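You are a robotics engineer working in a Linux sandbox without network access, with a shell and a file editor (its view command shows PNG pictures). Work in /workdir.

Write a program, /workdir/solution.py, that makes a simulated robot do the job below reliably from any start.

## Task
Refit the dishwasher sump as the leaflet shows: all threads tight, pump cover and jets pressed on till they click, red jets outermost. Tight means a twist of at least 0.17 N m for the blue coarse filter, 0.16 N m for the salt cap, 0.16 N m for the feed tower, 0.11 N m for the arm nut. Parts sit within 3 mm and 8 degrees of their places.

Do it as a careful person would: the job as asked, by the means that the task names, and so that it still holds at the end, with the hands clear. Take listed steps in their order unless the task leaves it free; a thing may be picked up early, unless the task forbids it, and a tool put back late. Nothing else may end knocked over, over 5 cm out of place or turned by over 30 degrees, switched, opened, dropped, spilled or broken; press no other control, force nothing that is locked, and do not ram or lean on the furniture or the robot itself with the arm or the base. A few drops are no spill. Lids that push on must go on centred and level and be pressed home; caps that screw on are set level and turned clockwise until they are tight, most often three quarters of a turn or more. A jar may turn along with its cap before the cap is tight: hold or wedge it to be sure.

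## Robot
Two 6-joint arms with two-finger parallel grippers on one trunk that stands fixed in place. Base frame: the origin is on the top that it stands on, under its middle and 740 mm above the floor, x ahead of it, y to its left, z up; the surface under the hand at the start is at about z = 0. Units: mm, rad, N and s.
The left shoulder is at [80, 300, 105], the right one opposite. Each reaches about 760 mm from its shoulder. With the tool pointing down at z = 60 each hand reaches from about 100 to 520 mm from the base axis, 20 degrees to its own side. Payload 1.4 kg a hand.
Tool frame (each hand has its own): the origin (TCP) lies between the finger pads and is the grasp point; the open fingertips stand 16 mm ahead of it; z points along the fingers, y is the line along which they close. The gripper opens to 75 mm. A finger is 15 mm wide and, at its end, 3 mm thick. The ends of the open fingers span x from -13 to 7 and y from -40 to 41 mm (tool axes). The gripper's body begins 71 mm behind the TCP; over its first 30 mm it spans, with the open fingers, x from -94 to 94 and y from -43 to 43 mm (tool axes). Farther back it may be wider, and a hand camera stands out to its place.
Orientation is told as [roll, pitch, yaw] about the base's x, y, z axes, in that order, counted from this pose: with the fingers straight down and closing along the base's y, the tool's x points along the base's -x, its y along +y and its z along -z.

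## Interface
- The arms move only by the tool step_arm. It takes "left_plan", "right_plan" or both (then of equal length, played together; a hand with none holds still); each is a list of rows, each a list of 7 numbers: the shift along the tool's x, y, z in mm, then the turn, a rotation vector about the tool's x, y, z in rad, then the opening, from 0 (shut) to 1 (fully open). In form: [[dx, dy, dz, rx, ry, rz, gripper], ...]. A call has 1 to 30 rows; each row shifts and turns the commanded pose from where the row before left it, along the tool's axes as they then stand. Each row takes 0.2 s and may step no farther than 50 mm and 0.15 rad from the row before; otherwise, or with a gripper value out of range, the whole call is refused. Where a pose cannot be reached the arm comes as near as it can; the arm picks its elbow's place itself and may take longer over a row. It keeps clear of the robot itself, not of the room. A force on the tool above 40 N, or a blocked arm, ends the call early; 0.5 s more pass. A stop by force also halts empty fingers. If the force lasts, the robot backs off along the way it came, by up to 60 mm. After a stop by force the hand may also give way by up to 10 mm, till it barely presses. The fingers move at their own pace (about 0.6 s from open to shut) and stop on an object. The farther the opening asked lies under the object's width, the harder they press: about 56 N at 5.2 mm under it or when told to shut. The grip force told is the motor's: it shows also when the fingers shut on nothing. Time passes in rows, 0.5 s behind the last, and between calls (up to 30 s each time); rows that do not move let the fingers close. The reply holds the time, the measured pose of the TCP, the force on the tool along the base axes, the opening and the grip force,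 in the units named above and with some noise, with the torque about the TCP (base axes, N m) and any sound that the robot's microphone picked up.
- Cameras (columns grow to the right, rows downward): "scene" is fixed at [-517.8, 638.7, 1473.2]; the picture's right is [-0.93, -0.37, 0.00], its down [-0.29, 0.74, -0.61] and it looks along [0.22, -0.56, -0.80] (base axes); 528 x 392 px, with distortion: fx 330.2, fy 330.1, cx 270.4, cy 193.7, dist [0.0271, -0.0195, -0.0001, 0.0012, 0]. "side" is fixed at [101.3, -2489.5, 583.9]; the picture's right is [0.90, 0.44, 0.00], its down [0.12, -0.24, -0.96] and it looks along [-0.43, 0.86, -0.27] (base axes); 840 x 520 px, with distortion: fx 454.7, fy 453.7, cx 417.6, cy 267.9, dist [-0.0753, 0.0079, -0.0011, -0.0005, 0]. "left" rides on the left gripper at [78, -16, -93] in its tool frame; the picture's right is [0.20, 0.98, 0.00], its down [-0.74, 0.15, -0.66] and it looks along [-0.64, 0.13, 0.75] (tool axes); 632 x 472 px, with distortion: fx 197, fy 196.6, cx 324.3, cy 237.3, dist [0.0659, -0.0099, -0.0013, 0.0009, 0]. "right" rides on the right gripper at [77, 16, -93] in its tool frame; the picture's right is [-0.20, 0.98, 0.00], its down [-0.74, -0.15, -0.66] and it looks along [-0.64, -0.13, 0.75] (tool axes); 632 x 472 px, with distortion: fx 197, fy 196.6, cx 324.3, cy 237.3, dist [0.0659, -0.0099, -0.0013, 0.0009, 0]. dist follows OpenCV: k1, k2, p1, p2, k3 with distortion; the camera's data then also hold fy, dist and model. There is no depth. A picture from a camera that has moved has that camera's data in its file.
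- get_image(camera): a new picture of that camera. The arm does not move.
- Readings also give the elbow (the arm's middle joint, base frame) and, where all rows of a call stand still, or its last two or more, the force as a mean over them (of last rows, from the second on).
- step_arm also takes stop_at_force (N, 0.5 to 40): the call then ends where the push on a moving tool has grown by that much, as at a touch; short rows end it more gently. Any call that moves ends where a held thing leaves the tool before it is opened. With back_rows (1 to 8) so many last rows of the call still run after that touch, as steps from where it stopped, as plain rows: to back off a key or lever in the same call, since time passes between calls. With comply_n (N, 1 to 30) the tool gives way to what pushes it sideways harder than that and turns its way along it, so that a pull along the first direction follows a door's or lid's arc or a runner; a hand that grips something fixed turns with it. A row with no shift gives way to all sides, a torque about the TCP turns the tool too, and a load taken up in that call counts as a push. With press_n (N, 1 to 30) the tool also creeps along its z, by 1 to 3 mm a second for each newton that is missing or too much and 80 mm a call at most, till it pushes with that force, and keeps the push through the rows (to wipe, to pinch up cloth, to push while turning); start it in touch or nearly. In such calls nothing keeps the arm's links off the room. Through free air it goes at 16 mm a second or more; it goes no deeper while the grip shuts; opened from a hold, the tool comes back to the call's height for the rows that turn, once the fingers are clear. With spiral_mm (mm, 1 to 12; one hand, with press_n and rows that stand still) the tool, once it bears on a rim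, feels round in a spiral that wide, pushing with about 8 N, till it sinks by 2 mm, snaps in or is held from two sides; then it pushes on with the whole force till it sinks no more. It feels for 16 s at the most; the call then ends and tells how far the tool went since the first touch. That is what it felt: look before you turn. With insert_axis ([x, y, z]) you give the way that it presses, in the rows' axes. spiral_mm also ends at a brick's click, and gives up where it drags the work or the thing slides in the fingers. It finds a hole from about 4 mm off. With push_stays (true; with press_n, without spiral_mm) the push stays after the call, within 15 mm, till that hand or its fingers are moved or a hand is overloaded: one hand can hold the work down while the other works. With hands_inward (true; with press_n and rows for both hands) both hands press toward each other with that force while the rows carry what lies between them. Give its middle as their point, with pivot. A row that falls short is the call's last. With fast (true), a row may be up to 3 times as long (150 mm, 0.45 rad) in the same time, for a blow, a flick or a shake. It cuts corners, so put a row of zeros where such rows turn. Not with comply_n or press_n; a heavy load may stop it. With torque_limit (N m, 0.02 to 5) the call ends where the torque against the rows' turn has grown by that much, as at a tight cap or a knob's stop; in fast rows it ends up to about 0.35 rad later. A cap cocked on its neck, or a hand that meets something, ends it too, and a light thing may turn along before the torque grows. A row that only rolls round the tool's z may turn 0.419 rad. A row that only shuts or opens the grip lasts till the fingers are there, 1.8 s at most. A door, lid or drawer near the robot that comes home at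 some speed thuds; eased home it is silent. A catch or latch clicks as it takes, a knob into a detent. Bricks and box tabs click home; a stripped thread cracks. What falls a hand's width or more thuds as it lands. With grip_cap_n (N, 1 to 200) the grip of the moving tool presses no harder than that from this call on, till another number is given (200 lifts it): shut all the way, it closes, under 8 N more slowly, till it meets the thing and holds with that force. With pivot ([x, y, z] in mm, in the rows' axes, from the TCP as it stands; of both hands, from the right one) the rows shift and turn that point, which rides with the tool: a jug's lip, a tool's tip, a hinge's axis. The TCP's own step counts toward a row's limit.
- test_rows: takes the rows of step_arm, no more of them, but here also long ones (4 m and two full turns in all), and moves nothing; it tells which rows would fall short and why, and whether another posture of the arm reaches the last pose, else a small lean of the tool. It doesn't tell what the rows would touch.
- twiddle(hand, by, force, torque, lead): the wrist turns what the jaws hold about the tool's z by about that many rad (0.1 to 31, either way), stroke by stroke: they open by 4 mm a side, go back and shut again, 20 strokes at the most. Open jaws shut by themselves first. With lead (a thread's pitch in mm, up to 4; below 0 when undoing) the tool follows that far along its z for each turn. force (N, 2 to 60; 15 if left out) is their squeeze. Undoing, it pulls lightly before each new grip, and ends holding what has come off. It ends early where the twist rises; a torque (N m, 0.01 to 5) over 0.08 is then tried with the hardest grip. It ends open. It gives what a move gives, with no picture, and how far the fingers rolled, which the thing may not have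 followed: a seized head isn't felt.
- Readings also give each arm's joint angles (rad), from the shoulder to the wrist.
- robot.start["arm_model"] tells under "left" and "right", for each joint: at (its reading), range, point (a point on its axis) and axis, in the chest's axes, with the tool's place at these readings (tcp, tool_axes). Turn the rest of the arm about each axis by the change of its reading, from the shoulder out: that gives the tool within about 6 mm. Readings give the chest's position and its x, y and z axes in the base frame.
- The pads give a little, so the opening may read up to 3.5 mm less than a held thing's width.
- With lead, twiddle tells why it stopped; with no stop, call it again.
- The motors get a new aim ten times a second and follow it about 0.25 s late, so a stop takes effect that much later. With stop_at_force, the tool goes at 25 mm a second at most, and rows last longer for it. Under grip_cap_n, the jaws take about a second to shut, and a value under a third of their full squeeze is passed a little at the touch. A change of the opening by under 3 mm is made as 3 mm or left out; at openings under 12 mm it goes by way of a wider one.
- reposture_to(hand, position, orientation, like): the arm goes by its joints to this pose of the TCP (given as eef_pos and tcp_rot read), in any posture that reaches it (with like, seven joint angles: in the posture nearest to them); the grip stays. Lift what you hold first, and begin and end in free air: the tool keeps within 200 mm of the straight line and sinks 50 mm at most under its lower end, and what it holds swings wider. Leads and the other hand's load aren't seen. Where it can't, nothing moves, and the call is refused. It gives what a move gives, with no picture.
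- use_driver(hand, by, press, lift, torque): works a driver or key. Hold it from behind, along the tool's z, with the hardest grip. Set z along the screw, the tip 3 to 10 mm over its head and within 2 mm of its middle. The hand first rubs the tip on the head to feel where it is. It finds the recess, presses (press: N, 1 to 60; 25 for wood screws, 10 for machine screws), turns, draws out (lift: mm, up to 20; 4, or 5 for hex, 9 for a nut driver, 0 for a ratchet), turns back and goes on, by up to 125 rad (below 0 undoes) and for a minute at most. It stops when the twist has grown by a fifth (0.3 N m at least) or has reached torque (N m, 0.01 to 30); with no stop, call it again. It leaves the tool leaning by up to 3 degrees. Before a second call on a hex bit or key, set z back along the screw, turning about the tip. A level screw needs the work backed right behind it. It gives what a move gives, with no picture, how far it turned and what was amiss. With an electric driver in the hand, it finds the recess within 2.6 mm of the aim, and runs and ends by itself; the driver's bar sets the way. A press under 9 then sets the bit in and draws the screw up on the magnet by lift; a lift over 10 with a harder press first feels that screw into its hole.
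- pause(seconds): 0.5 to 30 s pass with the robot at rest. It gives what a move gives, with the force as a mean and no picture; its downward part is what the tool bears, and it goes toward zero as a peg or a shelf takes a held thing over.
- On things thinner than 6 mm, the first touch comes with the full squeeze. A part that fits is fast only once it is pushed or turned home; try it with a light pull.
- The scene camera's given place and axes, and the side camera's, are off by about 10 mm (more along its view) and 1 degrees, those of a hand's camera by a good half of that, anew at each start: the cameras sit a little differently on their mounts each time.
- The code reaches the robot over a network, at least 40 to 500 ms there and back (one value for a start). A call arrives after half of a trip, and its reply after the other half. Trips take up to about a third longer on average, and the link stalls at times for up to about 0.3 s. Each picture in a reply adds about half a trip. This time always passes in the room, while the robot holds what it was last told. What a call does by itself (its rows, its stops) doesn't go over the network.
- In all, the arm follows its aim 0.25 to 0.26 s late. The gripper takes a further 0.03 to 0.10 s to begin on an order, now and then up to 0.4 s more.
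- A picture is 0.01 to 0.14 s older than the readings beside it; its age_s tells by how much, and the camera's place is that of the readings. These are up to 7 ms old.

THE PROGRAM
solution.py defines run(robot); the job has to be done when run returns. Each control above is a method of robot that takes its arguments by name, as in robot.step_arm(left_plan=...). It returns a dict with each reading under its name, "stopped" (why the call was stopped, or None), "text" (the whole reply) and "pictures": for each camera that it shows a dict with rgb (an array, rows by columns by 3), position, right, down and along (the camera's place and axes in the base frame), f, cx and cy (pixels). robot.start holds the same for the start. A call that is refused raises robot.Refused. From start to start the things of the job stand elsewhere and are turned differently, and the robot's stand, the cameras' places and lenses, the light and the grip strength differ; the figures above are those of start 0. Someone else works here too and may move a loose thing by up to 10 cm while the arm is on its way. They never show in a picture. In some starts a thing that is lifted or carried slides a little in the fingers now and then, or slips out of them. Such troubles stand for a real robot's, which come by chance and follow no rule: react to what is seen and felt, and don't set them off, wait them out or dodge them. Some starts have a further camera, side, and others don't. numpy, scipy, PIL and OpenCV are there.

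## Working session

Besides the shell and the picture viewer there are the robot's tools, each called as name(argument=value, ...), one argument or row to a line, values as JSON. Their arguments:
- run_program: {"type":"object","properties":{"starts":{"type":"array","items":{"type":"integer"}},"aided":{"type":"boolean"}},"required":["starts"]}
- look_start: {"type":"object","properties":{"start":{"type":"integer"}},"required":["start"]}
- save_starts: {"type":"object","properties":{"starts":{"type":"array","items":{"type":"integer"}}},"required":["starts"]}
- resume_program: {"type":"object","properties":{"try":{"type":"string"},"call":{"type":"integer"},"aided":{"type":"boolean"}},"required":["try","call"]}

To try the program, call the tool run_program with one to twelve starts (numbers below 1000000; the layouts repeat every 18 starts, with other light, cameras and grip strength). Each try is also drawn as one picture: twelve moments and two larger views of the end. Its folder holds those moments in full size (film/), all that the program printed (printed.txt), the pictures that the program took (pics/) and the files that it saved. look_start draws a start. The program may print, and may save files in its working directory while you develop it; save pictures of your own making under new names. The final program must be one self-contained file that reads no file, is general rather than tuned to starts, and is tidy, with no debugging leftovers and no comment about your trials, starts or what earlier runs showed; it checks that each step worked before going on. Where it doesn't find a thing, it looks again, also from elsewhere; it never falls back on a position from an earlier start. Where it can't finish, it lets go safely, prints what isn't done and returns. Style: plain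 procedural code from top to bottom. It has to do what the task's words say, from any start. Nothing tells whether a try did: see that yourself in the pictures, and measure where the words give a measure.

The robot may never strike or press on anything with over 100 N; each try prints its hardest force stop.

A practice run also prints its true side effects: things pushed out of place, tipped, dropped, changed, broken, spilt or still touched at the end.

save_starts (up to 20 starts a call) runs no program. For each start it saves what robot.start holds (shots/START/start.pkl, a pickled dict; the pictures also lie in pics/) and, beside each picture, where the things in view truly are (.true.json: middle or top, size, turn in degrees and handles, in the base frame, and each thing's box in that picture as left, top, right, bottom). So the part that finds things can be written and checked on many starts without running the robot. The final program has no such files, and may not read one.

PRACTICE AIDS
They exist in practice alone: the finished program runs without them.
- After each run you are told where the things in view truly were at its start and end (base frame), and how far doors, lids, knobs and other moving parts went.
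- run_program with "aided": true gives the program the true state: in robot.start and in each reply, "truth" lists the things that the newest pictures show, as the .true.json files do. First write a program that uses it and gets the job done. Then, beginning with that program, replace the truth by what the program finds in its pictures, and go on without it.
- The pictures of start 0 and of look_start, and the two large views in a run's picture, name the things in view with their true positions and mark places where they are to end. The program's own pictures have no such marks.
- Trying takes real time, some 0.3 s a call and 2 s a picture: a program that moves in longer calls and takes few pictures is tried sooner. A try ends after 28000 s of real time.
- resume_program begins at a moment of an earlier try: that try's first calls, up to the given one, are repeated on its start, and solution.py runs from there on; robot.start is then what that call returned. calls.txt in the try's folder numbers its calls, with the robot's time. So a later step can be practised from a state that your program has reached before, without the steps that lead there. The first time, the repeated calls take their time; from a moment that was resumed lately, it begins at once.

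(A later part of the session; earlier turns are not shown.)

```bash
cd /workdir; cat src/a_geometry.py src/b_shapes.py src/c_vision.py
```

```text
import re
import types

import cv2
import numpy as np
from scipy.spatial.transform import Rotation

# ---------------------------------------------------------------- frames

EX, EY, UP = np.eye(3)
Record = types.SimpleNamespace


def unit(v):
    v = np.asarray(v, float)
    return v / np.maximum(np.linalg.norm(v, axis=-1, keepdims=True), 1e-9)


def norm(v):
    return np.linalg.norm(v, axis=-1)


def turn(w):
    return cv2.Rodrigues(np.asarray(w, float))[0]


def turns(axis, angles):
    """Rotations about a coordinate axis (0, 1 or 2), one for each angle."""
    c, s = np.cos(angles), np.sin(angles)
    i, j = (axis + 1) % 3, (axis + 2) % 3
    R = np.zeros(np.shape(angles) + (3, 3))
    R[..., axis, axis], R[..., i, i], R[..., j, j], R[..., j, i], R[..., i, j] = 1, c, c, s, -s
    return R


def turn_vector(R):
    return Rotation.from_matrix(R).as_rotvec()


def frame(R=np.eye(3), p=(0, 0, 0)):
    R, p = np.asarray(R, float), np.asarray(p, float)
    T = np.zeros(np.broadcast_shapes(R.shape[:-2], p.shape[:-1]) + (4, 4))
    T[..., :3, :3], T[..., :3, 3], T[..., 3, 3] = R, p, 1
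    return T


def inverse(T):
    R = np.swapaxes(T[..., :3, :3], -1, -2)
    return frame(R, -(R @ T[..., :3, 3:])[..., 0])


def apply(T, points):
    points = np.asarray(points, float)
    if T.ndim == 2:
        return points @ T[:3, :3].T + T[:3, 3]
    return points @ np.swapaxes(T[..., :3, :3], -1, -2) + T[..., None, :3, 3]


def shifted(T, d):
    return frame(T[..., :3, :3], T[..., :3, 3] + d)


def nudged(T, d):
    return frame(turn(d[3:]) @ T[:3, :3], T[:3, 3] + d[:3])


def difference(A, B):
    return np.r_[A[:3, 3] - B[:3, 3], turn_vector(A[:3, :3] @ B[:3, :3].T)]


def swung(T, centre, w):
    """The frame turned by the rotation vector w about a point."""
    R = turn(w)
    return frame(R @ T[:3, :3], centre + R @ (T[:3, 3] - centre))


def aligning(a, b):
    """The least rotation vector that takes direction a to direction b."""
    c = np.cross(a, b)
    return unit(c if norm(c) > 1e-9 else np.cross(a, (0.6, 0.8, 0))) * np.arctan2(norm(c), np.dot(a, b))


def angle_between(a, b):
    return float(np.arctan2(norm(np.cross(a, b)), np.dot(a, b)))


# ---------------------------------------------------------------- arm kinematics

SHOULDER, UPPER_ARM, FOREARM, FOREARM_BEND, WRIST = (20., 104.9), 264., 252.24, 0.2402, 74.05
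HAND = np.array([44., 0., 166.2])
JOINT_LOW = np.array([-2.5, -1.5, 0.45, -1.536, -1.535, -2.059])
JOINT_HIGH = np.array([2.5, 2.059, 3.0, 1.536, 1.535, 2.059])


def forward(base, q):
    """Tool frame, joint points and joint axes for joint angles (the last axis of q)."""
    yaw = turns(2, q[..., 0])
    out, side = yaw[..., 0], yaw[..., 1]

    def link(length, angle):
        return length * (np.sin(angle)[..., None] * out + np.cos(angle)[..., None] * UP)

    pitch = q[..., 1] + q[..., 2] + q[..., 3]
    shoulder = base + SHOULDER[0] * out + SHOULDER[1] * UP
    elbow = shoulder + link(UPPER_ARM, q[..., 1])
    wrist = elbow + link(FOREARM, q[..., 1] + q[..., 2] - FOREARM_BEND)
    centre = wrist + link(WRIST, pitch)
    carrier = yaw @ turns(1, pitch)
    R = carrier @ turns(0, q[..., 4]) @ turns(2, q[..., 5])
    points = np.stack([base + 0 * out, shoulder, elbow, wrist, centre, centre], -2)
    axes = np.stack([UP + 0 * out, side, side, side, carrier[..., 0], R[..., 2]], -2)
    return frame(R, centre + R @ HAND), points, axes


def joints_for(base, T):
    """Joint angles for tool frames; beyond the arm's length the elbow angle leaves its range."""
    centre = T[..., :3, 3] - T[..., :3, :3] @ HAND - base
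    yaw = np.arctan2(centre[..., 1], centre[..., 0])
    M = turns(2, -yaw) @ T[..., :3, :3]
    pitch = np.arctan2(M[..., 0, 2], M[..., 2, 2]) % (2 * np.pi)
    r = np.hypot(centre[..., 0], centre[..., 1]) - SHOULDER[0] - WRIST * np.sin(pitch)
    z = centre[..., 2] - SHOULDER[1] - WRIST * np.cos(pitch)
    bend = np.arccos(np.clip((r * r + z * z - UPPER_ARM ** 2 - FOREARM ** 2) / (2 * UPPER_ARM * FOREARM), -1, 1))
    lift = np.arctan2(r, z) - np.arctan2(FOREARM * np.sin(bend), UPPER_ARM + FOREARM * np.cos(bend))
    return np.stack([yaw, lift, bend + FOREARM_BEND, pitch - lift - bend - FOREARM_BEND,
                     -np.arcsin(M[..., 1, 2].clip(-1, 1)), np.arctan2(M[..., 1, 0], M[..., 1, 1])], -1)


def joint_room(q):
    """How far, in rad, the joint nearest to a limit is from it."""
    return np.minimum(q - JOINT_LOW, JOINT_HIGH - q).min(-1)


def tool_frame(p, heading, pitch):
    """A tool that points down, leaning its tip outward along the heading by the pitch."""
    return frame(turns(2, heading) @ turns(1, np.pi - np.asarray(pitch)), p)


def note(job, *a):  # DEV
    if hasattr(job.robot, "note"): job.robot.note(*a)  # DEV


def snap(job, *a):  # DEV
    if hasattr(job.robot, "snap"): job.robot.snap(job, *a)  # DEV
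from a_geometry import *
from scipy.spatial import ConvexHull

# ---------------------------------------------------------------- shapes (mm)


def lathe(profile, x=0., y=0., smooth=()):
    """A turned solid from (radius, height) corners; the smooth ones show no edge."""
    return Record(kind="lathe", profile=np.array(profile, float), at=np.array([x, y, 0.]), smooth=smooth)


def hull(points, edges=()):
    """A convex solid, with the straight edges of it that pictures show."""
    points = np.array(points, float)
    return Record(kind="hull", points=points, at=points.mean(0), edges=np.array(edges, float).reshape(-1, 2, 3),
                  planes=np.unique(ConvexHull(points).equations.round(6), axis=0))


def prism(outline, bottom, top, rims):
    rings = [[(x, y, z) for x, y in outline] for z in (bottom, top)]
    return hull(rings[0] + rings[1], [(rings[k][i - 1], rings[k][i]) for k in rims for i in range(len(outline))])


def rounded(a, b, r):
    return [(sx * (a - r) + r * np.cos(t), sy * (b - r) + r * np.sin(t))
            for k, (sx, sy) in enumerate([(1, 1), (-1, 1), (-1, -1), (1, -1)])
            for t in np.radians(90 * k + np.arange(0, 91, 15))]


def box(low, high):
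    return hull([(x, y, z) for x in (low[0], high[0]) for y in (low[1], high[1]) for z in (low[2], high[2])])


BOARD_TOP, PLATE_TOP = 11., 34.8
FILTER_SEAT, SALT_SEAT, PUMP_SEAT, TOWER_SEAT = (-18.1, 82.1), (36.1, -100.4), (-52.2, -52.4), (22.1, 0.)


def collar(seat, outer, inner, top):
    return lathe([(outer, PLATE_TOP), (outer, top), (inner, top), (inner, PLATE_TOP)], *seat)


def stud(radius, bottom, top, x=0., y=0.):
    return lathe([(radius, bottom), (radius, top), (0, top)], x, y)


SUMP = [prism(rounded(94, 142, 31), BOARD_TOP, 31, [0]), prism(rounded(90.3, 138.3, 27.3), BOARD_TOP, PLATE_TOP, [1]),
        collar(FILTER_SEAT, 26.4, 23.4, 49.6), collar(SALT_SEAT, 21.9, 18.2, 47.8), collar(PUMP_SEAT, 21.9, 19.1, 45.9),
        stud(12.9, PLATE_TOP, 47.5, *TOWER_SEAT), stud(2.9, PLATE_TOP, 52.5, *PUMP_SEAT)]

NIPPLES = (-125.4, -68.2, 68.2, 125.4)
WING = np.array([(12, -17.8), (140, -11.6), (148, -5.5), (148, 5.5), (140, 11.6), (12, 17.8)])
SHAPES = {
    "sieve": [lathe([(27, 0), (52.5, 0), (52.5, 1.8), (29.8, 1.8), (29.8, 15.6), (27, 15.6), (27, 0)], smooth=[6])],
    "strainer": [lathe([(0, 0), (18.2, 0), (18.2, 24.6), (14.8, 24.6), (14.8, 3.8), (0, 3.8)])],
    "impeller": [lathe([(0, 0), (17.1, 0), (17.1, 3.4), (7, 3.4), (7, 26.8), (0, 26.8)])],
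    "fine filter": [lathe([(20, 0), (23.1, 0), (23.1, 7.8), (23.1, 34), (23.1, 41.8), (20, 41.8), (20, 34), (20, 7.8), (20, 0)],
                          smooth=[8])],
    "pump cover": [lathe([(0, 30), (22.3, 30), (22.3, 0), (25.7, 0), (25.7, 30), (24.2, 33.1), (0, 33.1)])],
    "salt cap": [lathe([(0, 27), (22.5, 27), (22.5, 0), (26.5, 0), (26.5, 28.6), (24.6, 31.3), (9.3, 31.3), (0, 31.3)])],
    "coarse filter": [lathe([(0, 0), (19, 0), (19, 41.1), (25.2, 41.1), (25.2, 51.7), (0, 51.7)])],
    "tower": [lathe([(0, 12), (13.1, 12), (13.1, 0), (18.5, 0), (18.5, 15.2), (15.3, 22.9), (15.3, 58.3), (17.1, 58.3),
                     (17.1, 62.4), (8.1, 62.4), (8.1, 103.8), (0, 103.8)], smooth=[1])],
    "ring": [lathe([(8.4, 0), (16.2, 0), (16.2, 8.5), (8.4, 8.5), (8.4, 0)], smooth=[4])],
    "spray arm": [lathe([(8.2, 0), (23.1, 0), (23.1, 18.2), (8.2, 18.2), (8.2, 0)], smooth=[4]),
                  prism(WING, 0, 15.7, [0, 1]), prism(-WING, 0, 15.7, [0, 1])] + [stud(3.8, 15.7, 24.5, x) for x in NIPPLES],
    "nut": [lathe([(0, 15), (8.3, 15), (8.3, 0), (15.3, 0), (15.3, 16.7), (12.3, 20.1), (0, 20.1)])],
    "jet": [lathe([(0, 10), (4.2, 10), (4.2, 0), (7.9, 0), (7.9, 13.4), (4.1, 18), (1.4, 18), (1.4, 12), (0, 12)], smooth=[1, 7])],
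}

# The right hand's fingers in its tool frame, y counted outward from each pad; the left hand is its mirror image.
FINGER_LINES = np.array([
    [(7.8, 2.5, 12.4), (7.9, 7.2, -14.7), (8.3, 24.2, -56.2), (8.6, 23.9, -64.3), (7.2, .3, 12.3), (7, .8, -10),
     (7, 3.1, -50), (7.6, 3.2, -63.6), (-4.8, .1, 11), (-16.2, -.1, -4.3), (-46.6, 2, -37.2)],
    [(8.1, 1.2, 12.1), (8.6, 5.7, -15), (8.3, 21.2, -50.8), (6.6, 23.2, -62.4), (5.6, .1, 14.6), (6.3, 1, -10),
     (6.7, 3.2, -50), (8.2, 3.2, -62.7), (-4.5, -.2, 14.1), (-17.9, 0, -.8), (-48.6, 2.1, -35.3)]])
FINGER_EDGES = [(0, 1), (1, 2), (2, 3), (0, 4), (5, 6), (8, 9), (9, 10)]


def finger_wires(width, mirror):
    edges = []
    for lines, side, extra in zip(FINGER_LINES, (1, -1), ((3, 7), (4, 8))):
        corners = (lines + (0, width / 2, 0)) * (1, side * mirror, 1)
        edges += [corners[[i, j]] for i, j in FINGER_EDGES + [extra]]
    return [Record(kind="wires", edges=np.array(edges), at=np.zeros(3))]


def gripper_solids(width):
    """What of the gripper can hide things from its camera."""
    sections = [(15.5, -6, 0, 3), (-14.7, -29, 0.3, 8), (-54, -70, 2, 25.5), (-70, -80, 2, 25.5)]
    solids = [box((-94, -50, -110), (10, 50, -60))]
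    for side in (1, -1):
        rings = [[(x, side * (y + width / 2), z) for x in (back, 9) for y in (inner, outer)]
                 for z, back, inner, outer in sections]
        solids += [hull(rings[0] + rings[1]), hull(rings[1] + rings[2] + rings[3])]
    return solids
from b_shapes import *

# ---------------------------------------------------------------- pictures


def make_view(picture, T, blockers=()):
    rgb = np.ascontiguousarray(picture["rgb"])
    return Record(rgb=rgb, T=T, blockers=list(blockers), slopes=None, colours=None,
                  f=np.array([picture["f"], picture.get("fy", picture["f"])]), c=np.array([picture["cx"], picture["cy"]]),
                  dist=np.array(picture.get("dist", np.zeros(5)), float),
                  tone=cv2.GaussianBlur(np.log(rgb.astype(np.float32) + 40), (0, 0), 0.6))


def project(view, P):
    X = (np.asarray(P, float) - view.T[:3, 3]) @ view.T[:3, :3]
    depth = np.maximum(X[..., 2], 1e-3)
    x, y = X[..., 0] / depth, X[..., 1] / depth
    r2 = np.minimum(x * x + y * y, 5)
    k1, k2, p1, p2, k3 = view.dist
    s = 1 + r2 * (k1 + r2 * (k2 + r2 * k3))
    uv = np.stack([x * s + 2 * p1 * x * y + p2 * (r2 + 2 * x * x), y * s + p1 * (r2 + 2 * y * y) + 2 * p2 * x * y], -1)
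    return np.where(X[..., 2:] > 5, uv * view.f + view.c, -999.).clip(-999, 1999)


def rays(view, uv):
    K = np.array([[view.f[0], 0, view.c[0]], [0, view.f[1], view.c[1]], [0, 0, 1]])
    xy = cv2.undistortPointsIter(np.asarray(uv, float).reshape(-1, 1, 2), K, view.dist, None, None, (3, 30, 1e-7))
    return unit(np.c_[xy[:, 0], np.ones(len(xy))] @ view.T[:3, :3].T)


def in_picture(view, uv, margin=4):
    height, width = view.rgb.shape[:2]
    return (uv > margin).all(-1) & (uv[..., 0] < width - 1 - margin) & (uv[..., 1] < height - 1 - margin)


def solid_edges(solid, eye, spacing):
    """Points, tangents and outward directions on the creases and outlines of a solid."""
    if solid.kind != "lathe":
        if not len(solid.edges):
            return [np.zeros((0, 3))] * 3
        a, b = solid.edges[:, 0], solid.edges[:, 1]
        ends = np.cumsum(norm(b - a))
        along = np.arange(spacing / 2, ends[-1], spacing * (2 if solid.kind == "hull" else 1))
        i = np.searchsorted(ends, along)
        tangent = unit(b - a)[i]
        P = b[i] - tangent * (ends[i] - along)[:, None]
        return P, tangent, np.cross(tangent, UP) + np.sign(P[:, 2:] - solid.at[2]) * UP
    found, profile, e = [], solid.profile, eye - solid.at
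    normals = unit(np.diff(profile, axis=0))[:, ::-1] * (1, -1)
    for i, (r, z) in enumerate(profile):
        if r > 0 and i not in solid.smooth:
            m = unit(normals[max(i - 1, 0)] + normals[min(i, len(normals) - 1)])
            a = np.linspace(0, 2 * np.pi, int(min(max(6.3 * r / spacing, 14), 90)), endpoint=False)
            u = np.stack([np.cos(a), np.sin(a), 0 * a], 1)
            found.append((solid.at + r * u + z * UP, u[:, [1, 0, 2]] * (-1, 1, 0), m[0] * u + m[1] * UP))
    for (r0, z0), (r1, z1), (nr, nz) in zip(profile, profile[1:], normals):
        c = (r0 - nz / nr * (e[2] - z0)) / max(np.hypot(e[0], e[1]), 1e-6) if nr > 0.3 and abs(z1 - z0) > 1.5 else 1
        if abs(c) < 1:
            for a in np.arctan2(e[1], e[0]) + np.arccos(c) * np.array([1, -1]):
                u = np.array([np.cos(a), np.sin(a), 0])
                A, D = r0 * u + z0 * UP, (r1 - r0) * u + (z1 - z0) * UP
                k = int(np.sqrt(max(D @ D - (D @ unit(e - A)) ** 2, 0)) / spacing + 0.7)
                t = (np.arange(k)[:, None] + 0.5) / max(k, 1)
                found.append((solid.at + A + t * D, 0 * t + unit(D), 0 * t + nr * u + nz * UP))
    return [np.vstack(x) for x in zip(*found)]


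def solid_hides(solid, P, eye):
    """Which of the points the solid hides from the eye."""
    D = eye - P
    if solid.kind == "wires":
        return np.zeros(len(P), bool)
    if solid.kind == "hull":
        rate = D @ solid.planes[:, :3].T
        t = -(P @ solid.planes[:, :3].T + solid.planes[:, 3]) / np.where(rate == 0, 1e-12, rate)
        return np.where(rate < 0, t, 0).max(1).clip(0) < np.where(rate >= 0, t, 1).min(1).clip(None, 1)
    P = P - solid.at
    (r0, z0), (r1, z1) = solid.profile[:-1].T, solid.profile[1:].T
    z1 = np.where(z1 == z0, z0 + 0.01, z1)
    slope = (r1 - r0) / (z1 - z0)
    u, v = r0 + slope * (P[:, 2:] - z0), slope * D[:, 2:]
    a = (D[:, :2] ** 2).sum(1)[:, None] - v * v
    b = (P[:, :2] * D[:, :2]).sum(1)[:, None] - u * v
    square = b * b - a * ((P[:, :2] ** 2).sum(1)[:, None] - u * u)
    t = (-b + np.array([1, -1])[:, None, None] * np.sqrt(np.abs(square))) / (a + 1e-12)
    z = P[:, 2:] + t * D[:, 2:]
    return ((square > 0) & (t > 0) & (t < 1) & ((z - z0) * (z - z1) <= 0)).any((0, 2))


def solid_size(solid):
    """Radius of a ball round the solid's reference point that holds all of it."""
    if solid.kind == "lathe":
        return norm(solid.profile).max()
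    return norm(solid.points - solid.at).max() if solid.kind == "hull" else 0.


def unhidden(P, eye, bodies):
    """Which points no body, a (shape, pose) pair, hides from the eye."""
    seen = np.ones(len(P), bool)
    if not len(P):
        return seen
    middle = P.mean(0)
    spread, way = norm(P - middle).max(), eye - middle
    for shape, T in bodies:
        for solid in shape:
            offset = apply(T, solid.at) - middle
            if norm(offset - way * np.clip(offset @ way / (way @ way), 0, 1)) < spread + solid_size(solid) and seen.any():
                seen[seen] = ~solid_hides(solid, (P[seen] - T[:3, 3]) @ T[:3, :3], (eye - T[:3, 3]) @ T[:3, :3])
    return seen


def visible_edges(view, shape, T, others=(), pixels=3.):
    """Edge points and tangents, in the shape's frame, that the view shows."""
    eye = (view.T[:3, 3] - T[:3, 3]) @ T[:3, :3]
    found = [solid_edges(s, eye, pixels * norm(eye - s.at) / view.f[0]) for s in shape]
    P, tangent, out = [np.vstack(x) for x in zip(*found)]
    seen = in_picture(view, project(view, apply(T, P)))
    lifted = apply(T, P + 0.25 * out + 0.1 * unit(eye - P))
    seen[seen] = unhidden(lifted[seen], view.T[:3, 3], [(shape, T), *view.blockers, *others])
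    return P[seen], tangent[seen]


def edge_geometry(view, T, P, tangent):
    """Picture places and normals of edge points, and how the pose moves them along those normals."""
    W = apply(T, P)
    uv = project(view, W + 0.05 * np.vstack([np.zeros(3), np.eye(3)])[:, None])
    flow = (uv[1:] - uv[0]) / 0.05
    d = unit(np.einsum("kn,kni->ni", T[:3, :3] @ tangent.T, flow))
    n = d[:, ::-1] * (-1, 1)
    G = (flow * n).sum(2).T
    return uv[0], n, np.c_[G, np.cross(W - T[:3, 3], G)]


def edge_profiles(view, uv, n, reach):
    s = np.arange(-reach - 1, reach + 1.01, 0.5)
    grid = (uv[:, None] + s[:, None] * n[:, None]).astype(np.float32)
    tone = cv2.remap(view.tone, grid[..., 0], grid[..., 1], cv2.INTER_LINEAR, borderMode=cv2.BORDER_REPLICATE)
    return norm(tone[:, 2:] - tone[:, :-2])


def strength(slope):
    slope = np.maximum(slope - 0.015, 0)
    return slope / (slope + 0.08)


def nearest_edges(slopes, reach):
    """Offset and weight of the best edge along each profile."""
    s = np.arange(-reach, reach + 0.01, 0.5)
    a, b, c = slopes[:, :-2], slopes[:, 1:-1], slopes[:, 2:]
    offset = s + 0.25 * (a - c) / np.minimum(a - 2 * b + c, -1e-6)
    merit = ((b >= a) & (b > c) & (b > 0.025)) * b ** 0.3 * np.exp(-0.5 * (s / (0.6 * reach)) ** 2)
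    i = np.arange(len(slopes)), merit.argmax(1)
    return np.where(merit[i] > 0, offset[i], 0), (merit[i] > 0) * strength(b[i])


def best_shift(view, uv, n, reach):
    """The shift in the picture that lays most edge points on like-directed edges, and its score."""
    if view.slopes is None:
        gx, gy = [cv2.Sobel(view.tone, -1, a, 1 - a, scale=0.125) for a in (1, 0)]
        xx, xy, yy = (gx * gx).sum(2), (gx * gy).sum(2), (gy * gy).sum(2)
        along = [cv2.sqrt(np.abs(xx * c * c + 2 * xy * c * s + yy * s * s))
                 for c, s in unit(turns(2, np.arange(8) * np.pi / 8)[:, :2, 0]).tolist()]
        clear = [np.maximum(along[k] - along[k - 4] - 0.01, 0) for k in range(8)]
        view.slopes = [np.pad((255 * cv2.GaussianBlur(g / (g + 0.06), (0, 0), 1.2)).astype(np.uint8), 64) for g in clear]
    kinds = np.round(np.arctan2(n[:, 1], n[:, 0]) * 8 / np.pi).astype(int) % 8
    total = np.zeros((2 * reach + 1,) * 2, np.int32)
    for (u, v), k in zip(uv.round().astype(int) + 64 - reach, kinds):
        total += view.slopes[k][v:v + 2 * reach + 1, u:u + 2 * reach + 1]
    v, u = np.unravel_index(total.argmax(), total.shape)
    return np.array([u - reach, v - reach], float), total.max() / 255 / len(uv)


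def search_edges(slopes, J, prior, off, reach, rng):
    """The small motion that puts most edge points on edges, by an annealed random search."""
    merit = strength(slopes) * (0.25 + 0.75 * slopes / (cv2.dilate(slopes, np.ones((1, 5))) + 1e-6)) ** 2
    cov = np.linalg.inv(J.T @ J / len(J) / (0.4 * reach) ** 2 + prior)
    mean, best, rows = np.zeros(6), np.zeros(6), np.arange(len(J)) * merit.shape[1]
    for _ in range(9):
        d = np.vstack([best, mean + rng.standard_normal((200, 6)) @ np.linalg.cholesky(cov).T])
        table = cv2.GaussianBlur(merit, (0, 1), max(0.8, 0.7 * np.sqrt(6 * np.mean((J @ cov) * J))))
        table[:, [0, -1]] = merit.mean()
        at = (d @ J.T * 2 + merit.shape[1] / 2).clip(0, merit.shape[1] - 1).astype(int)
        value = table.ravel()[at + rows].sum(1) - 0.5 * (((d + off) @ prior) * (d + off)).sum(1)
        top = d[np.argsort(-value)[:20]]
        cov, mean, best = 0.3 * cov + 0.7 * np.cov(top.T), top.mean(0), top[0]
    return best


def fit(views, shape, T0, spread, others=(), shift=0, reaches=(4,), start=None, seed=0):
    """The pose near T0 that lays a shape's edges on those of the pictures.

    spread holds the prior's deviations or its information matrix. The score is the mean match, 0 to 1.
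    """
    prior = np.diag(np.asarray(spread, float) ** -2) if np.ndim(spread) == 1 else spread
    T, rng = T0 if start is None else start, np.random.default_rng(seed)
    for stage, reach in [("shift", shift)] * bool(shift) + [("search", r) for r in reaches] + [("polish", 1.5)] * 2:
        edges = [(v, *visible_edges(v, shape, T, others)) for v in views]
        edges = [(v, *edge_geometry(v, T, P, tangent)) for v, P, tangent in edges if len(P) >= 8]
        if not edges:
            return Record(T=T, score=0., count=0, information=0 * prior)
        J, off = np.vstack([e[3] for e in edges]), difference(T, T0)
        if stage == "shift":
            goal = np.concatenate([n @ best_shift(v, uv, n, reach)[0] for v, uv, n, _ in edges])
            T = nudged(T, np.linalg.solve(0.05 * J.T @ J + prior, 0.05 * J.T @ goal - prior @ off))
            continue
        slopes = np.vstack([edge_profiles(v, uv, n, reach) for v, uv, n, _ in edges])
        if stage == "search":
            T = nudged(T, search_edges(slopes, J, prior, off, reach, rng))
            continue
        goal, weight = nearest_edges(slopes, reach)
        d = np.zeros(6)
        for _ in range(4):
            w = weight / (1 + ((goal - J @ d) / 0.6) ** 2)
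            information = (J.T * w) @ J
            d = np.linalg.solve(information + prior, J.T @ (w * goal) - prior @ off)
        T = nudged(T, d)
    match = np.sqrt(weight) * np.exp(-0.5 * ((goal - J @ d) / 0.7) ** 2)
    return Record(T=T, score=float(match.mean()), count=len(J), information=information)
```

```bash
cd /workdir; cat src/d_robot.py src/e_room.py src/f_motion.py
```

```text
from c_vision import *

# ---------------------------------------------------------------- where the hands truly are

# An arm's errors: base shift and turn, joint offsets, sag under gravity, backlash, tool shift and turn,
# and a rest that changes with posture.
BASE, OFFSET, SAG, BACKLASH, TOOL, REST = [slice(6 * i, 6 * i + 6) for i in range(6)]
ERROR_SPREAD = np.r_[20, 20, 6, .012, .012, .04, [.03] * 3, [.045] * 3, 1e-4, .018, .016, .04, .04, .01, [.001] * 6,
                     [1.5] * 3, [.006] * 3, [.45] * 3, [.0023] * 3]
FRICTION_LAG = np.array([.005, .010, .011, .008, .005, .003])
STIFFNESS = np.array([80., 80, 80, 10, 10, 10])


class Unfinished(Exception):
    """The job cannot go on."""


class Setback(Exception):
    """A step went wrong and has to be begun again."""


def read_pose(reply, hand):
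    R = Rotation.from_euler("xyz", reply[hand + "_tcp_rot"]).as_matrix() @ np.diag([-1., 1., -1.])
    return frame(R, reply[hand + "_eef_pos"])


def new_arm(start, hand):
    side = 1 if hand == "left" else -1
    base = np.array([60., 300. * side + start["chest position"][1], 0.])
    q = joints_for(base, read_pose(start, hand))
    return Record(name=hand, side=side, base=base, q=q, aim=q, aim_checks=2, sense=np.zeros(6), opening=75., width=75.,
                  errors=np.zeros(36), cov=np.diag(ERROR_SPREAD ** 2), seen_q=q, mount=None, grey=(.15, -.05),
                  load=None, held=None, force=np.zeros(3), torque=np.zeros(3))


def take_readings(arm, reply):
    q = joints_for(arm.base, read_pose(reply, arm.name))
    arm.sense = np.where(np.abs(q - arm.q) > .004, np.sign(q - arm.q), arm.sense)
    arm.q, arm.width = q, reply[arm.name + "_gripper_width"]
    arm.force, arm.torque = np.array(reply[arm.name + "_wrist_force"]), np.array(reply[arm.name + "_ft_torque"])


def gravity_levers(arm, q):
    T, points, axes = forward(arm.base, q)
    weight = T[..., :3, 3] - T[..., :3, :3] @ (44, 0, 110)
    return (np.cross(weight[..., None, :] - points, -UP) * axes).sum(-1) / 1000


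def joint_errors(arm, q):
    return arm.errors[OFFSET] + arm.errors[SAG] * gravity_levers(arm, q) + arm.errors[BACKLASH] * arm.sense


def end_errors(arm):
    """The base's and the tool's errors as frames."""
    foot = frame(p=arm.base)
    return nudged(foot, arm.errors[BASE]) @ inverse(foot), nudged(np.eye(4), arm.errors[TOOL] + arm.errors[REST])


def true_pose(arm, q=None):
    q = arm.q if q is None else q
    base, tool = end_errors(arm)
    return base @ forward(arm.base, q + joint_errors(arm, q))[0] @ tool


def joints_to(arm, T):
    """The joint readings at which the tool truly is at T."""
    base, tool = end_errors(arm)
    q = joints_for(arm.base, inverse(base) @ T @ inverse(tool))
    return q - joint_errors(arm, q - arm.errors[OFFSET])


def error_jacobian(arm, point, q):
    """How each error shifts and turns the hand, taken at a point."""
    def twists(axes, through):
        return np.vstack([np.cross(axes, point - through).T, axes.T])

    def rigid(R, origin):
        return np.hstack([np.vstack([R, 0 * R]), twists(R.T, origin)])

    T, points, axes = forward(arm.base, q + joint_errors(arm, q))
    joints, tool = twists(axes, points), rigid(T[:3, :3], T[:3, 3])
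    return np.hstack([rigid(np.eye(3), arm.base), joints, joints * gravity_levers(arm, q), joints * arm.sense, tool, tool])


def calibrate_mount(arm, pictures):
    """Finds the camera's place on the hand from the open fingers, which stay sharp in the mean of its pictures."""
    first, pose = pictures[0]
    given = inverse(pose) @ frame(Rotation.from_matrix(np.array([first[k] for k in ("right", "down", "along")]).T).as_matrix(),
                                  first["position"])
    view = make_view({**first, "rgb": np.mean([p["rgb"] for p, _ in pictures], 0)}, np.eye(4))
    fingers, T0 = finger_wires(75, -arm.side), inverse(given)
    lever = np.eye(6)
    lever[:3, 3:] = np.cross(np.eye(3), -T0[:3, 3]).T
    prior = lever.T @ np.diag(np.r_[[6.] * 3, [.01] * 3] ** -2) @ lever
    best = max((fit([view], fingers, T0, prior, shift=shift, reaches=reaches, seed=seed)
                for seed in range(3) for shift, reaches in ((0, (18, 10, 5, 3)), (30, (12, 6, 3)))), key=lambda f: f.score)
    arm.mount = inverse(best.T)
    return best.score


def locate_view(job, arm, view, learn=True):
    """Sets a view's place from the sump in it, and learns the arm's errors and the sump's drift from that."""
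    kept = np.ones(36)
    kept[REST] = np.exp(-norm(arm.q - arm.seen_q) ** 2 / 0.3 ** 2) * 0.9
    arm.errors, arm.seen_q = arm.errors * kept, arm.q
    arm.cov = arm.cov * np.outer(kept, kept) + np.diag((1 - kept ** 2) * ERROR_SPREAD ** 2)
    place_view(arm, view)
    H = -error_jacobian(arm, job.sump[:3, 3], arm.q)
    cov = H @ arm.cov @ H.T + job.drift
    G = error_jacobian(arm, view.T[:3, 3], arm.q)
    doubt = np.sqrt(np.diag(G @ arm.cov @ G.T + job.drift))
    pixels = view.f[0] * (norm(doubt[3:]) + norm(doubt[:3]) / 250)
    shift, reaches = (40, (14, 8, 4)) if pixels > 25 else (16, (8, 4)) if pixels > 7 else (0, (4,))
    prior = np.linalg.inv(2 * cov)
    found = fit([view], SUMP, job.sump, prior, bodies(job), shift, reaches)
    if found.count < 80 or found.score < 0.45:
        return found
    information = 0.15 * found.information
    share = np.linalg.inv(np.eye(6) + information @ cov)
    pull = share @ (0.15 * (found.information + prior) @ difference(found.T, job.sump))
    arm.errors = arm.errors + arm.cov @ H.T @ pull
    move_sump(job, nudged(job.sump, job.drift @ pull))
    if learn:
        arm.cov = arm.cov - arm.cov @ H.T @ share @ information @ H @ arm.cov
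        job.drift = job.drift - job.drift @ share @ information @ job.drift
    place_view(arm, view)
    return found


def move_sump(job, T):
    for part in job.parts:
        if part.seated:
            part.T = T @ inverse(job.sump) @ part.T
    job.sump = T


def allow_drift(job, distance):
    """The sump stands loose on its board, so it may have slid this far."""
    job.drift = job.drift + np.diag([1, 1, 0, 0, 0, 1e-4]) * distance ** 2


def place_view(arm, view):
    view.arm, view.q, view.tool = arm, arm.q, true_pose(arm)
    view.T, view.blockers = view.tool @ arm.mount, [(gripper_solids(arm.width), view.tool)]


def bodies(job, without=None):
    """Shapes and poses of the parts whose places are known."""
    return [(part.shape, part.T) for part in job.parts if part.T is not None and part is not without]


def find_sump(views, places):
    """Tries places for the sump against all views and fits the best; None where it is not seen."""
    def merit(view, T):
        P, tangent = visible_edges(view, SUMP, T, pixels=5.)
        return len(P) * max(best_shift(view, *edge_geometry(view, T, P, tangent)[:2], 24)[1] - 0.25, 0) if len(P) > 50 else 0

    merits = np.array([[merit(view, T) for view in views] for T in places])
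    tries = []
    for i in np.argsort(-merits.sum(1))[:3]:
        for k in np.argsort(-merits[i])[:2]:
            view = views[k]
            found = fit([view], SUMP, places[i], [40, 40, 15, .06, .06, .08], shift=30, reaches=(14, 8, 4))
            tries.append(((found.score - 0.35) * found.count, found, view))
    _, found, view = max(tries, key=lambda t: t[0])
    if found.score < 0.45 or found.count < 80:
        return None
    level = swung(found.T, view.T[:3, 3], turn_vector(places[0][:3, :3] @ found.T[:3, :3].T))
    return shifted(level, -level[2, 3] * UP)
from d_robot import *

# ---------------------------------------------------------------- keeping clear

BOARD = box((-190, -420, -5), (106, 420, BOARD_TOP))
PEG = stud(14, BOARD_TOP, 21, -147, 235)
LEAFLET = hull([(x, y, z) for y in (-275, 275) for x, z in ((135, 0), (300, 265), (400, 265), (400, 0))])
TOWEL = box((-190, -700, 0), (130, -505, 85))
POSTS = [stud(60, 0, 60), stud(30, 0, 900), stud(55, 0, 150, 60, 300), stud(55, 0, 150, 60, -300)]


def fixtures(job):
    return [(SUMP, job.sump), ([BOARD, PEG, LEAFLET, TOWEL], job.board), (POSTS, np.eye(4))]


def solid_distance(solid, P):
    """A lower bound on the distance of points from a solid whose hollows are filled; below 0 inside."""
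    if solid.kind == "hull":
        return (P @ solid.planes[:, :3].T + solid.planes[:, 3]).max(-1)
    r, z = np.hypot(P[:, 0] - solid.at[0], P[:, 1] - solid.at[1]), P[:, 2]
    return np.min([np.maximum(r - max(r0, r1), np.maximum(z0 - z, z - z1))
                   for (r0, z0), (r1, z1) in zip(solid.profile, solid.profile[1:]) if z1 > z0], 0)


def clearance(P, radii, obstacles, floor=True):
    """For each set of balls, its least distance from the obstacles, told up to 25 mm."""
    flat, radii = P.reshape(-1, 3), np.broadcast_to(radii, P.shape[:-1]).ravel()
    least = np.minimum(flat[:, 2] - radii, 25) if floor else np.full(len(flat), 25.)
    order = np.argsort(flat[:, 1])
    across, margin = flat[order, 1], 25 + radii.max(initial=0)
    for shape, T in obstacles:
        for solid in shape:
            corners = apply(T, outline_points([solid]))
            low, high = corners.min(0) - margin, corners.max(0) + margin
            near = order[np.searchsorted(across, low[1]):np.searchsorted(across, high[1])]
            near = near[((flat[near] > low) & (flat[near] < high)).all(1)]
            distance = solid_distance(solid, (flat[near] - T[:3, 3]) @ T[:3, :3])
            least[near] = np.minimum(least[near], distance - radii[near])
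    return least.reshape(P.shape[:-1]).min(-1)


def outline_points(shape, count=12):
    """Points whose convex hull is about that of the shape."""
    ring = turns(2, np.arange(count) * 2 * np.pi / count)[:, :, 0]
    return np.vstack([s.points if s.kind == "hull" else
                      np.vstack([s.at + r * ring + z * UP for r, z in s.profile if r > 0]) for s in shape])


def hand_balls(arm, width):
    """Balls, in the tool frame, that stand for the fingers, the gripper's body, the camera and the wrist."""
    balls = []
    for z, back, thick in [(15.5, -5, 2.6), (9, -9, 3.6), (2, -15, 4.8), (-6, -21, 6), (-15, -29, 7.5), (-27, -41, 13),
                           (-40, -54, 18.5), (-54, -70, 24.5)]:
        for x in np.linspace(7.5, back, 2 + int((7.5 - back) / 16)):
            balls += [(x, side * (width / 2 + y), z, 0.02 * (15.5 - z)) for side in (1, -1) for y in (0, thick)]
    half = max(43, width / 2 + 25) - 8
    balls += [(x, y, -71 if x < -50 else -68, 11) for x in np.linspace(-86, 0, 6) for y in np.linspace(-half, half, 5)]
    balls += [(x, -16 * arm.side + y, z, 13) for x, z in ((85, -85), (65, -104), (92, -106), (35, -115)) for y in (-13, 13)]
    balls += [(-44, 0, z, 40) for z in (-105, -140, -175, -210)]
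    balls = np.array(balls)
    return balls[:, :3], balls[:, 3]


def self_clearance(arm, q, T):
    """Distance of the hand from its own upper arm and foot, the trunk, the other arm at rest and the beam that carries both."""
    balls = np.array([(10, 25, 3, 13), (10, -25, 3, 13), (82, -16 * arm.side, -130, 18), (-44, 0, -130, 40), (-44, 0, -215, 40)]
                     + [(x, y, -64, 17) for x in (-85, -2) for y in (-53, 53)])
    P, points = apply(T, balls[:, :3]), forward(arm.base, q)[1]
    least = norm(np.maximum(np.abs(P) - (45, 402, 55), 0))
    other = arm.base - 600 * arm.side * EY
    for a, b, radius in ((points[..., 1:2, :], points[..., 2:3, :], 47), (arm.base, arm.base + 64 * UP, 59),
                         (0 * UP, 900 * UP, 20), (other, other + 380 * UP, 72)):
        t = (((P - a) * (b - a)).sum(-1) / ((b - a) ** 2).sum(-1)).clip(0, 1)
        least = np.minimum(least, norm(P - a - t[..., None] * (b - a)) - radius)
    return (least - balls[:, 3]).min(-1)


def ease(arm, T):
    """How far tool poses are from the arm's limits, in rad; below 0 where it cannot take them."""
    q = joints_to(arm, T)
    return np.minimum(joint_room(q), 0.03 + self_clearance(arm, q, T) / 100)
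from e_room import *

# ---------------------------------------------------------------- moving


def send(job, arm, aims, **options):
    """Plays commanded joint angles as rows, and returns the last reply."""
    for first in range(0, len(aims), 30):
        chunk = np.vstack([arm.aim, aims[first:first + 30]])
        poses = forward(arm.base, chunk)[0]
        steps = inverse(poses[:-1]) @ poses[1:]
        rows = np.c_[steps[:, :3, 3], turn_vector(steps[:, :3, :3]), np.full(len(steps), arm.opening / 75)]
        reply = job.robot.step_arm(**{arm.name + "_plan": rows.round(6).tolist()}, **options)
        take_readings(arm, reply)
        arm.aim = chunk[-1]
        job.clicks += len(re.findall(r"heard:.*(snap|click)", reply["text"]))
        reply["short"] = "out of reach" in reply["text"]
        if "on the row's line" in reply["text"]:
            along = in_steps(arm, chunk, 2)
            arm.aim = along[norm(along - arm.q).argmin()]
        elif reply["stopped"] or reply["short"]:
            arm.aim, arm.aim_checks = arm.q, 0
        if reply["stopped"] or reply["short"]:
            break
    if arm.load:
        arm.load.T = true_pose(arm) @ arm.held
        if arm.opening == 0 and (arm.width < 3 or "left the tool" in reply["text"]):
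            raise Setback("it slipped out of the fingers")
    return reply


def in_steps(arm, qs, pace):
    """Cuts a path of joint angles into rows of about even length."""
    fine = np.vstack([np.linspace(a, b, 12)[:-1] for a, b in zip(qs, qs[1:])] + [qs[-1]])
    poses = forward(arm.base, fine)[0]
    steps = inverse(poses[:-1]) @ poses[1:]
    effort = np.r_[0, np.cumsum(np.maximum(norm(steps[:, :3, 3]), 350 * norm(turn_vector(steps[:, :3, :3]))) + 1e-6)]
    at = np.linspace(0, effort[-1], int(effort[-1] / pace) + 2)
    return np.stack([np.interp(at, effort, fine[:, j]) for j in range(6)], 1)


def follow(job, arm, qs, pace=36, down=None, **options):
    """Moves through joint readings, leading each joint by its friction lag.

    With down, the hand is in touch and bears down with that many newtons. In free air, the miss at the end
    corrects what is taken to be the commanded pose.
    """
    path = in_steps(arm, [arm.q, *np.clip(qs, JOINT_LOW + 0.02, JOINT_HIGH - 0.02)], pace)
    aims = path[1:] + FRICTION_LAG * np.tanh(np.diff(path, axis=0) * min(len(path) - 1, 4) / 0.005)
    if down:
        T, points, axes = forward(arm.base, path[1:])
        levers = apply(T, [arm.held[:3, 3] if arm.load else 14 * UP]) - points
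        aims = aims - np.cross(axes, levers)[..., 2] * down / 1000 / STIFFNESS
    aims = np.vstack([in_steps(arm, [a, b], 46)[1:] for a, b in zip([arm.aim, *aims], aims)])
    reply = send(job, arm, aims, **options)
    if down is None and not (reply["stopped"] or reply["short"]):
        arm.aim_checks += 1
        arm.aim = arm.aim + (arm.q - path[-1]).clip(-.06, .06) * max(1 / arm.aim_checks, 0.35)
    return reply


def line(arm, A, B):
    """Joint readings along the straight way between two tool poses."""
    d = difference(B, A)
    count = int(max(norm(d[:3]) / 15, norm(d[3:]) / 0.08)) + 1
    return list(joints_to(arm, np.array([nudged(A, d * (i + 1) / count) for i in range(count)])))


def glide(job, arm, T, pace=20, down=None):
    return follow(job, arm, line(arm, true_pose(arm), T), pace, down)


def settle(job, arm, T, point, tolerance, tries=4):
    """Corrects the pose until a point of the tool frame is within the tolerance, sideways, of where T has it."""
    for _ in range(tries):
        now = true_pose(arm)
        miss = (apply(now, point) - apply(T, point)) * (1, 1, 0.4)
        if norm(miss) < tolerance and norm(difference(now, T)[3:]) < 0.03:
            break
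        glide(job, arm, T)


def set_grip(job, arm, opening):
    arm.opening = float(np.clip(opening, 0, 75))
    send(job, arm, [arm.aim] * 2)


def take_picture(job, arm):
    return job.robot.get_image(camera=arm.name)["pictures"][arm.name]


def look(job, arm):
    """A picture from a hand, placed by the sump; if that isn't where it was, it is sought further out."""
    view, drift = make_view(take_picture(job, arm), np.eye(4)), job.drift
    for slide in (0, 6, 25):
        allow_drift(job, slide)
        found = locate_view(job, arm, view)
        note(job, "    sump", slide, found.count, found.score, difference(job.sump, job.board)[[0, 1, 5]] * (1, 1, 57.3))
        if found.count < 250 or found.score >= 0.45:
            return view
    job.drift = drift
    T = find_sump([view], [shifted(job.sump, (x, y, 0)) for x in range(-90, 91, 45) for y in range(-90, 91, 45)])
    if T is not None and norm((T - job.sump)[:3, 3]) > 15:
        move_sump(job, T)
        allow_drift(job, 20)
        locate_view(job, arm, view)
    return view


def polar_pose(arm, bearing, radius, height, pitch):
    """A pose round the arm's base; bearings, in degrees, count away from the other arm."""
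    heading = np.radians(bearing) * arm.side
    return tool_frame(arm.base + (radius * np.cos(heading), radius * np.sin(heading), height), heading, np.radians(pitch))


SURVEY = [(0, 280, 240, 20), (-40, 280, 240, 20), (-65, 200, 185, 5), (-15, 160, 175, 5), (40, 160, 175, 5), (45, 280, 240, 20)]


def survey(job):
    """Looks over the bench with both hands, and from that learns their cameras' places and their errors."""
    shots = []
    for arm in job.arms.values():
        for place in SURVEY:
            follow(job, arm, [joints_to(arm, polar_pose(arm, *place))])
            shots.append((arm, arm.q, arm.sense, take_picture(job, arm)))
        calibrate_mount(arm, [(picture, forward(arm.base, q)[0]) for a, q, _, picture in shots if a is arm])
    views = [make_view(picture, np.eye(4)) for *_, picture in shots]

    def at_shot(i):
        arm, arm.q, arm.sense, _ = shots[i]
        return arm

    for i, view in enumerate(views):
        place_view(at_shot(i), view)
    job.sump = job.board = find_sump(views, [frame(p=(x, y, 0)) for x in (350, 410) for y in range(-160, 361, 40)])
    if job.sump is None:
        raise Unfinished("the sump was not found")
    for i in sorted(range(len(views)), key=lambda i: -len(visible_edges(views[i], SUMP, job.sump)[0])):
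        locate_view(job, at_shot(i), views[i])
    for i, view in enumerate(views):
        locate_view(job, at_shot(i), view, learn=False)
        view.slopes = None
    return views
```

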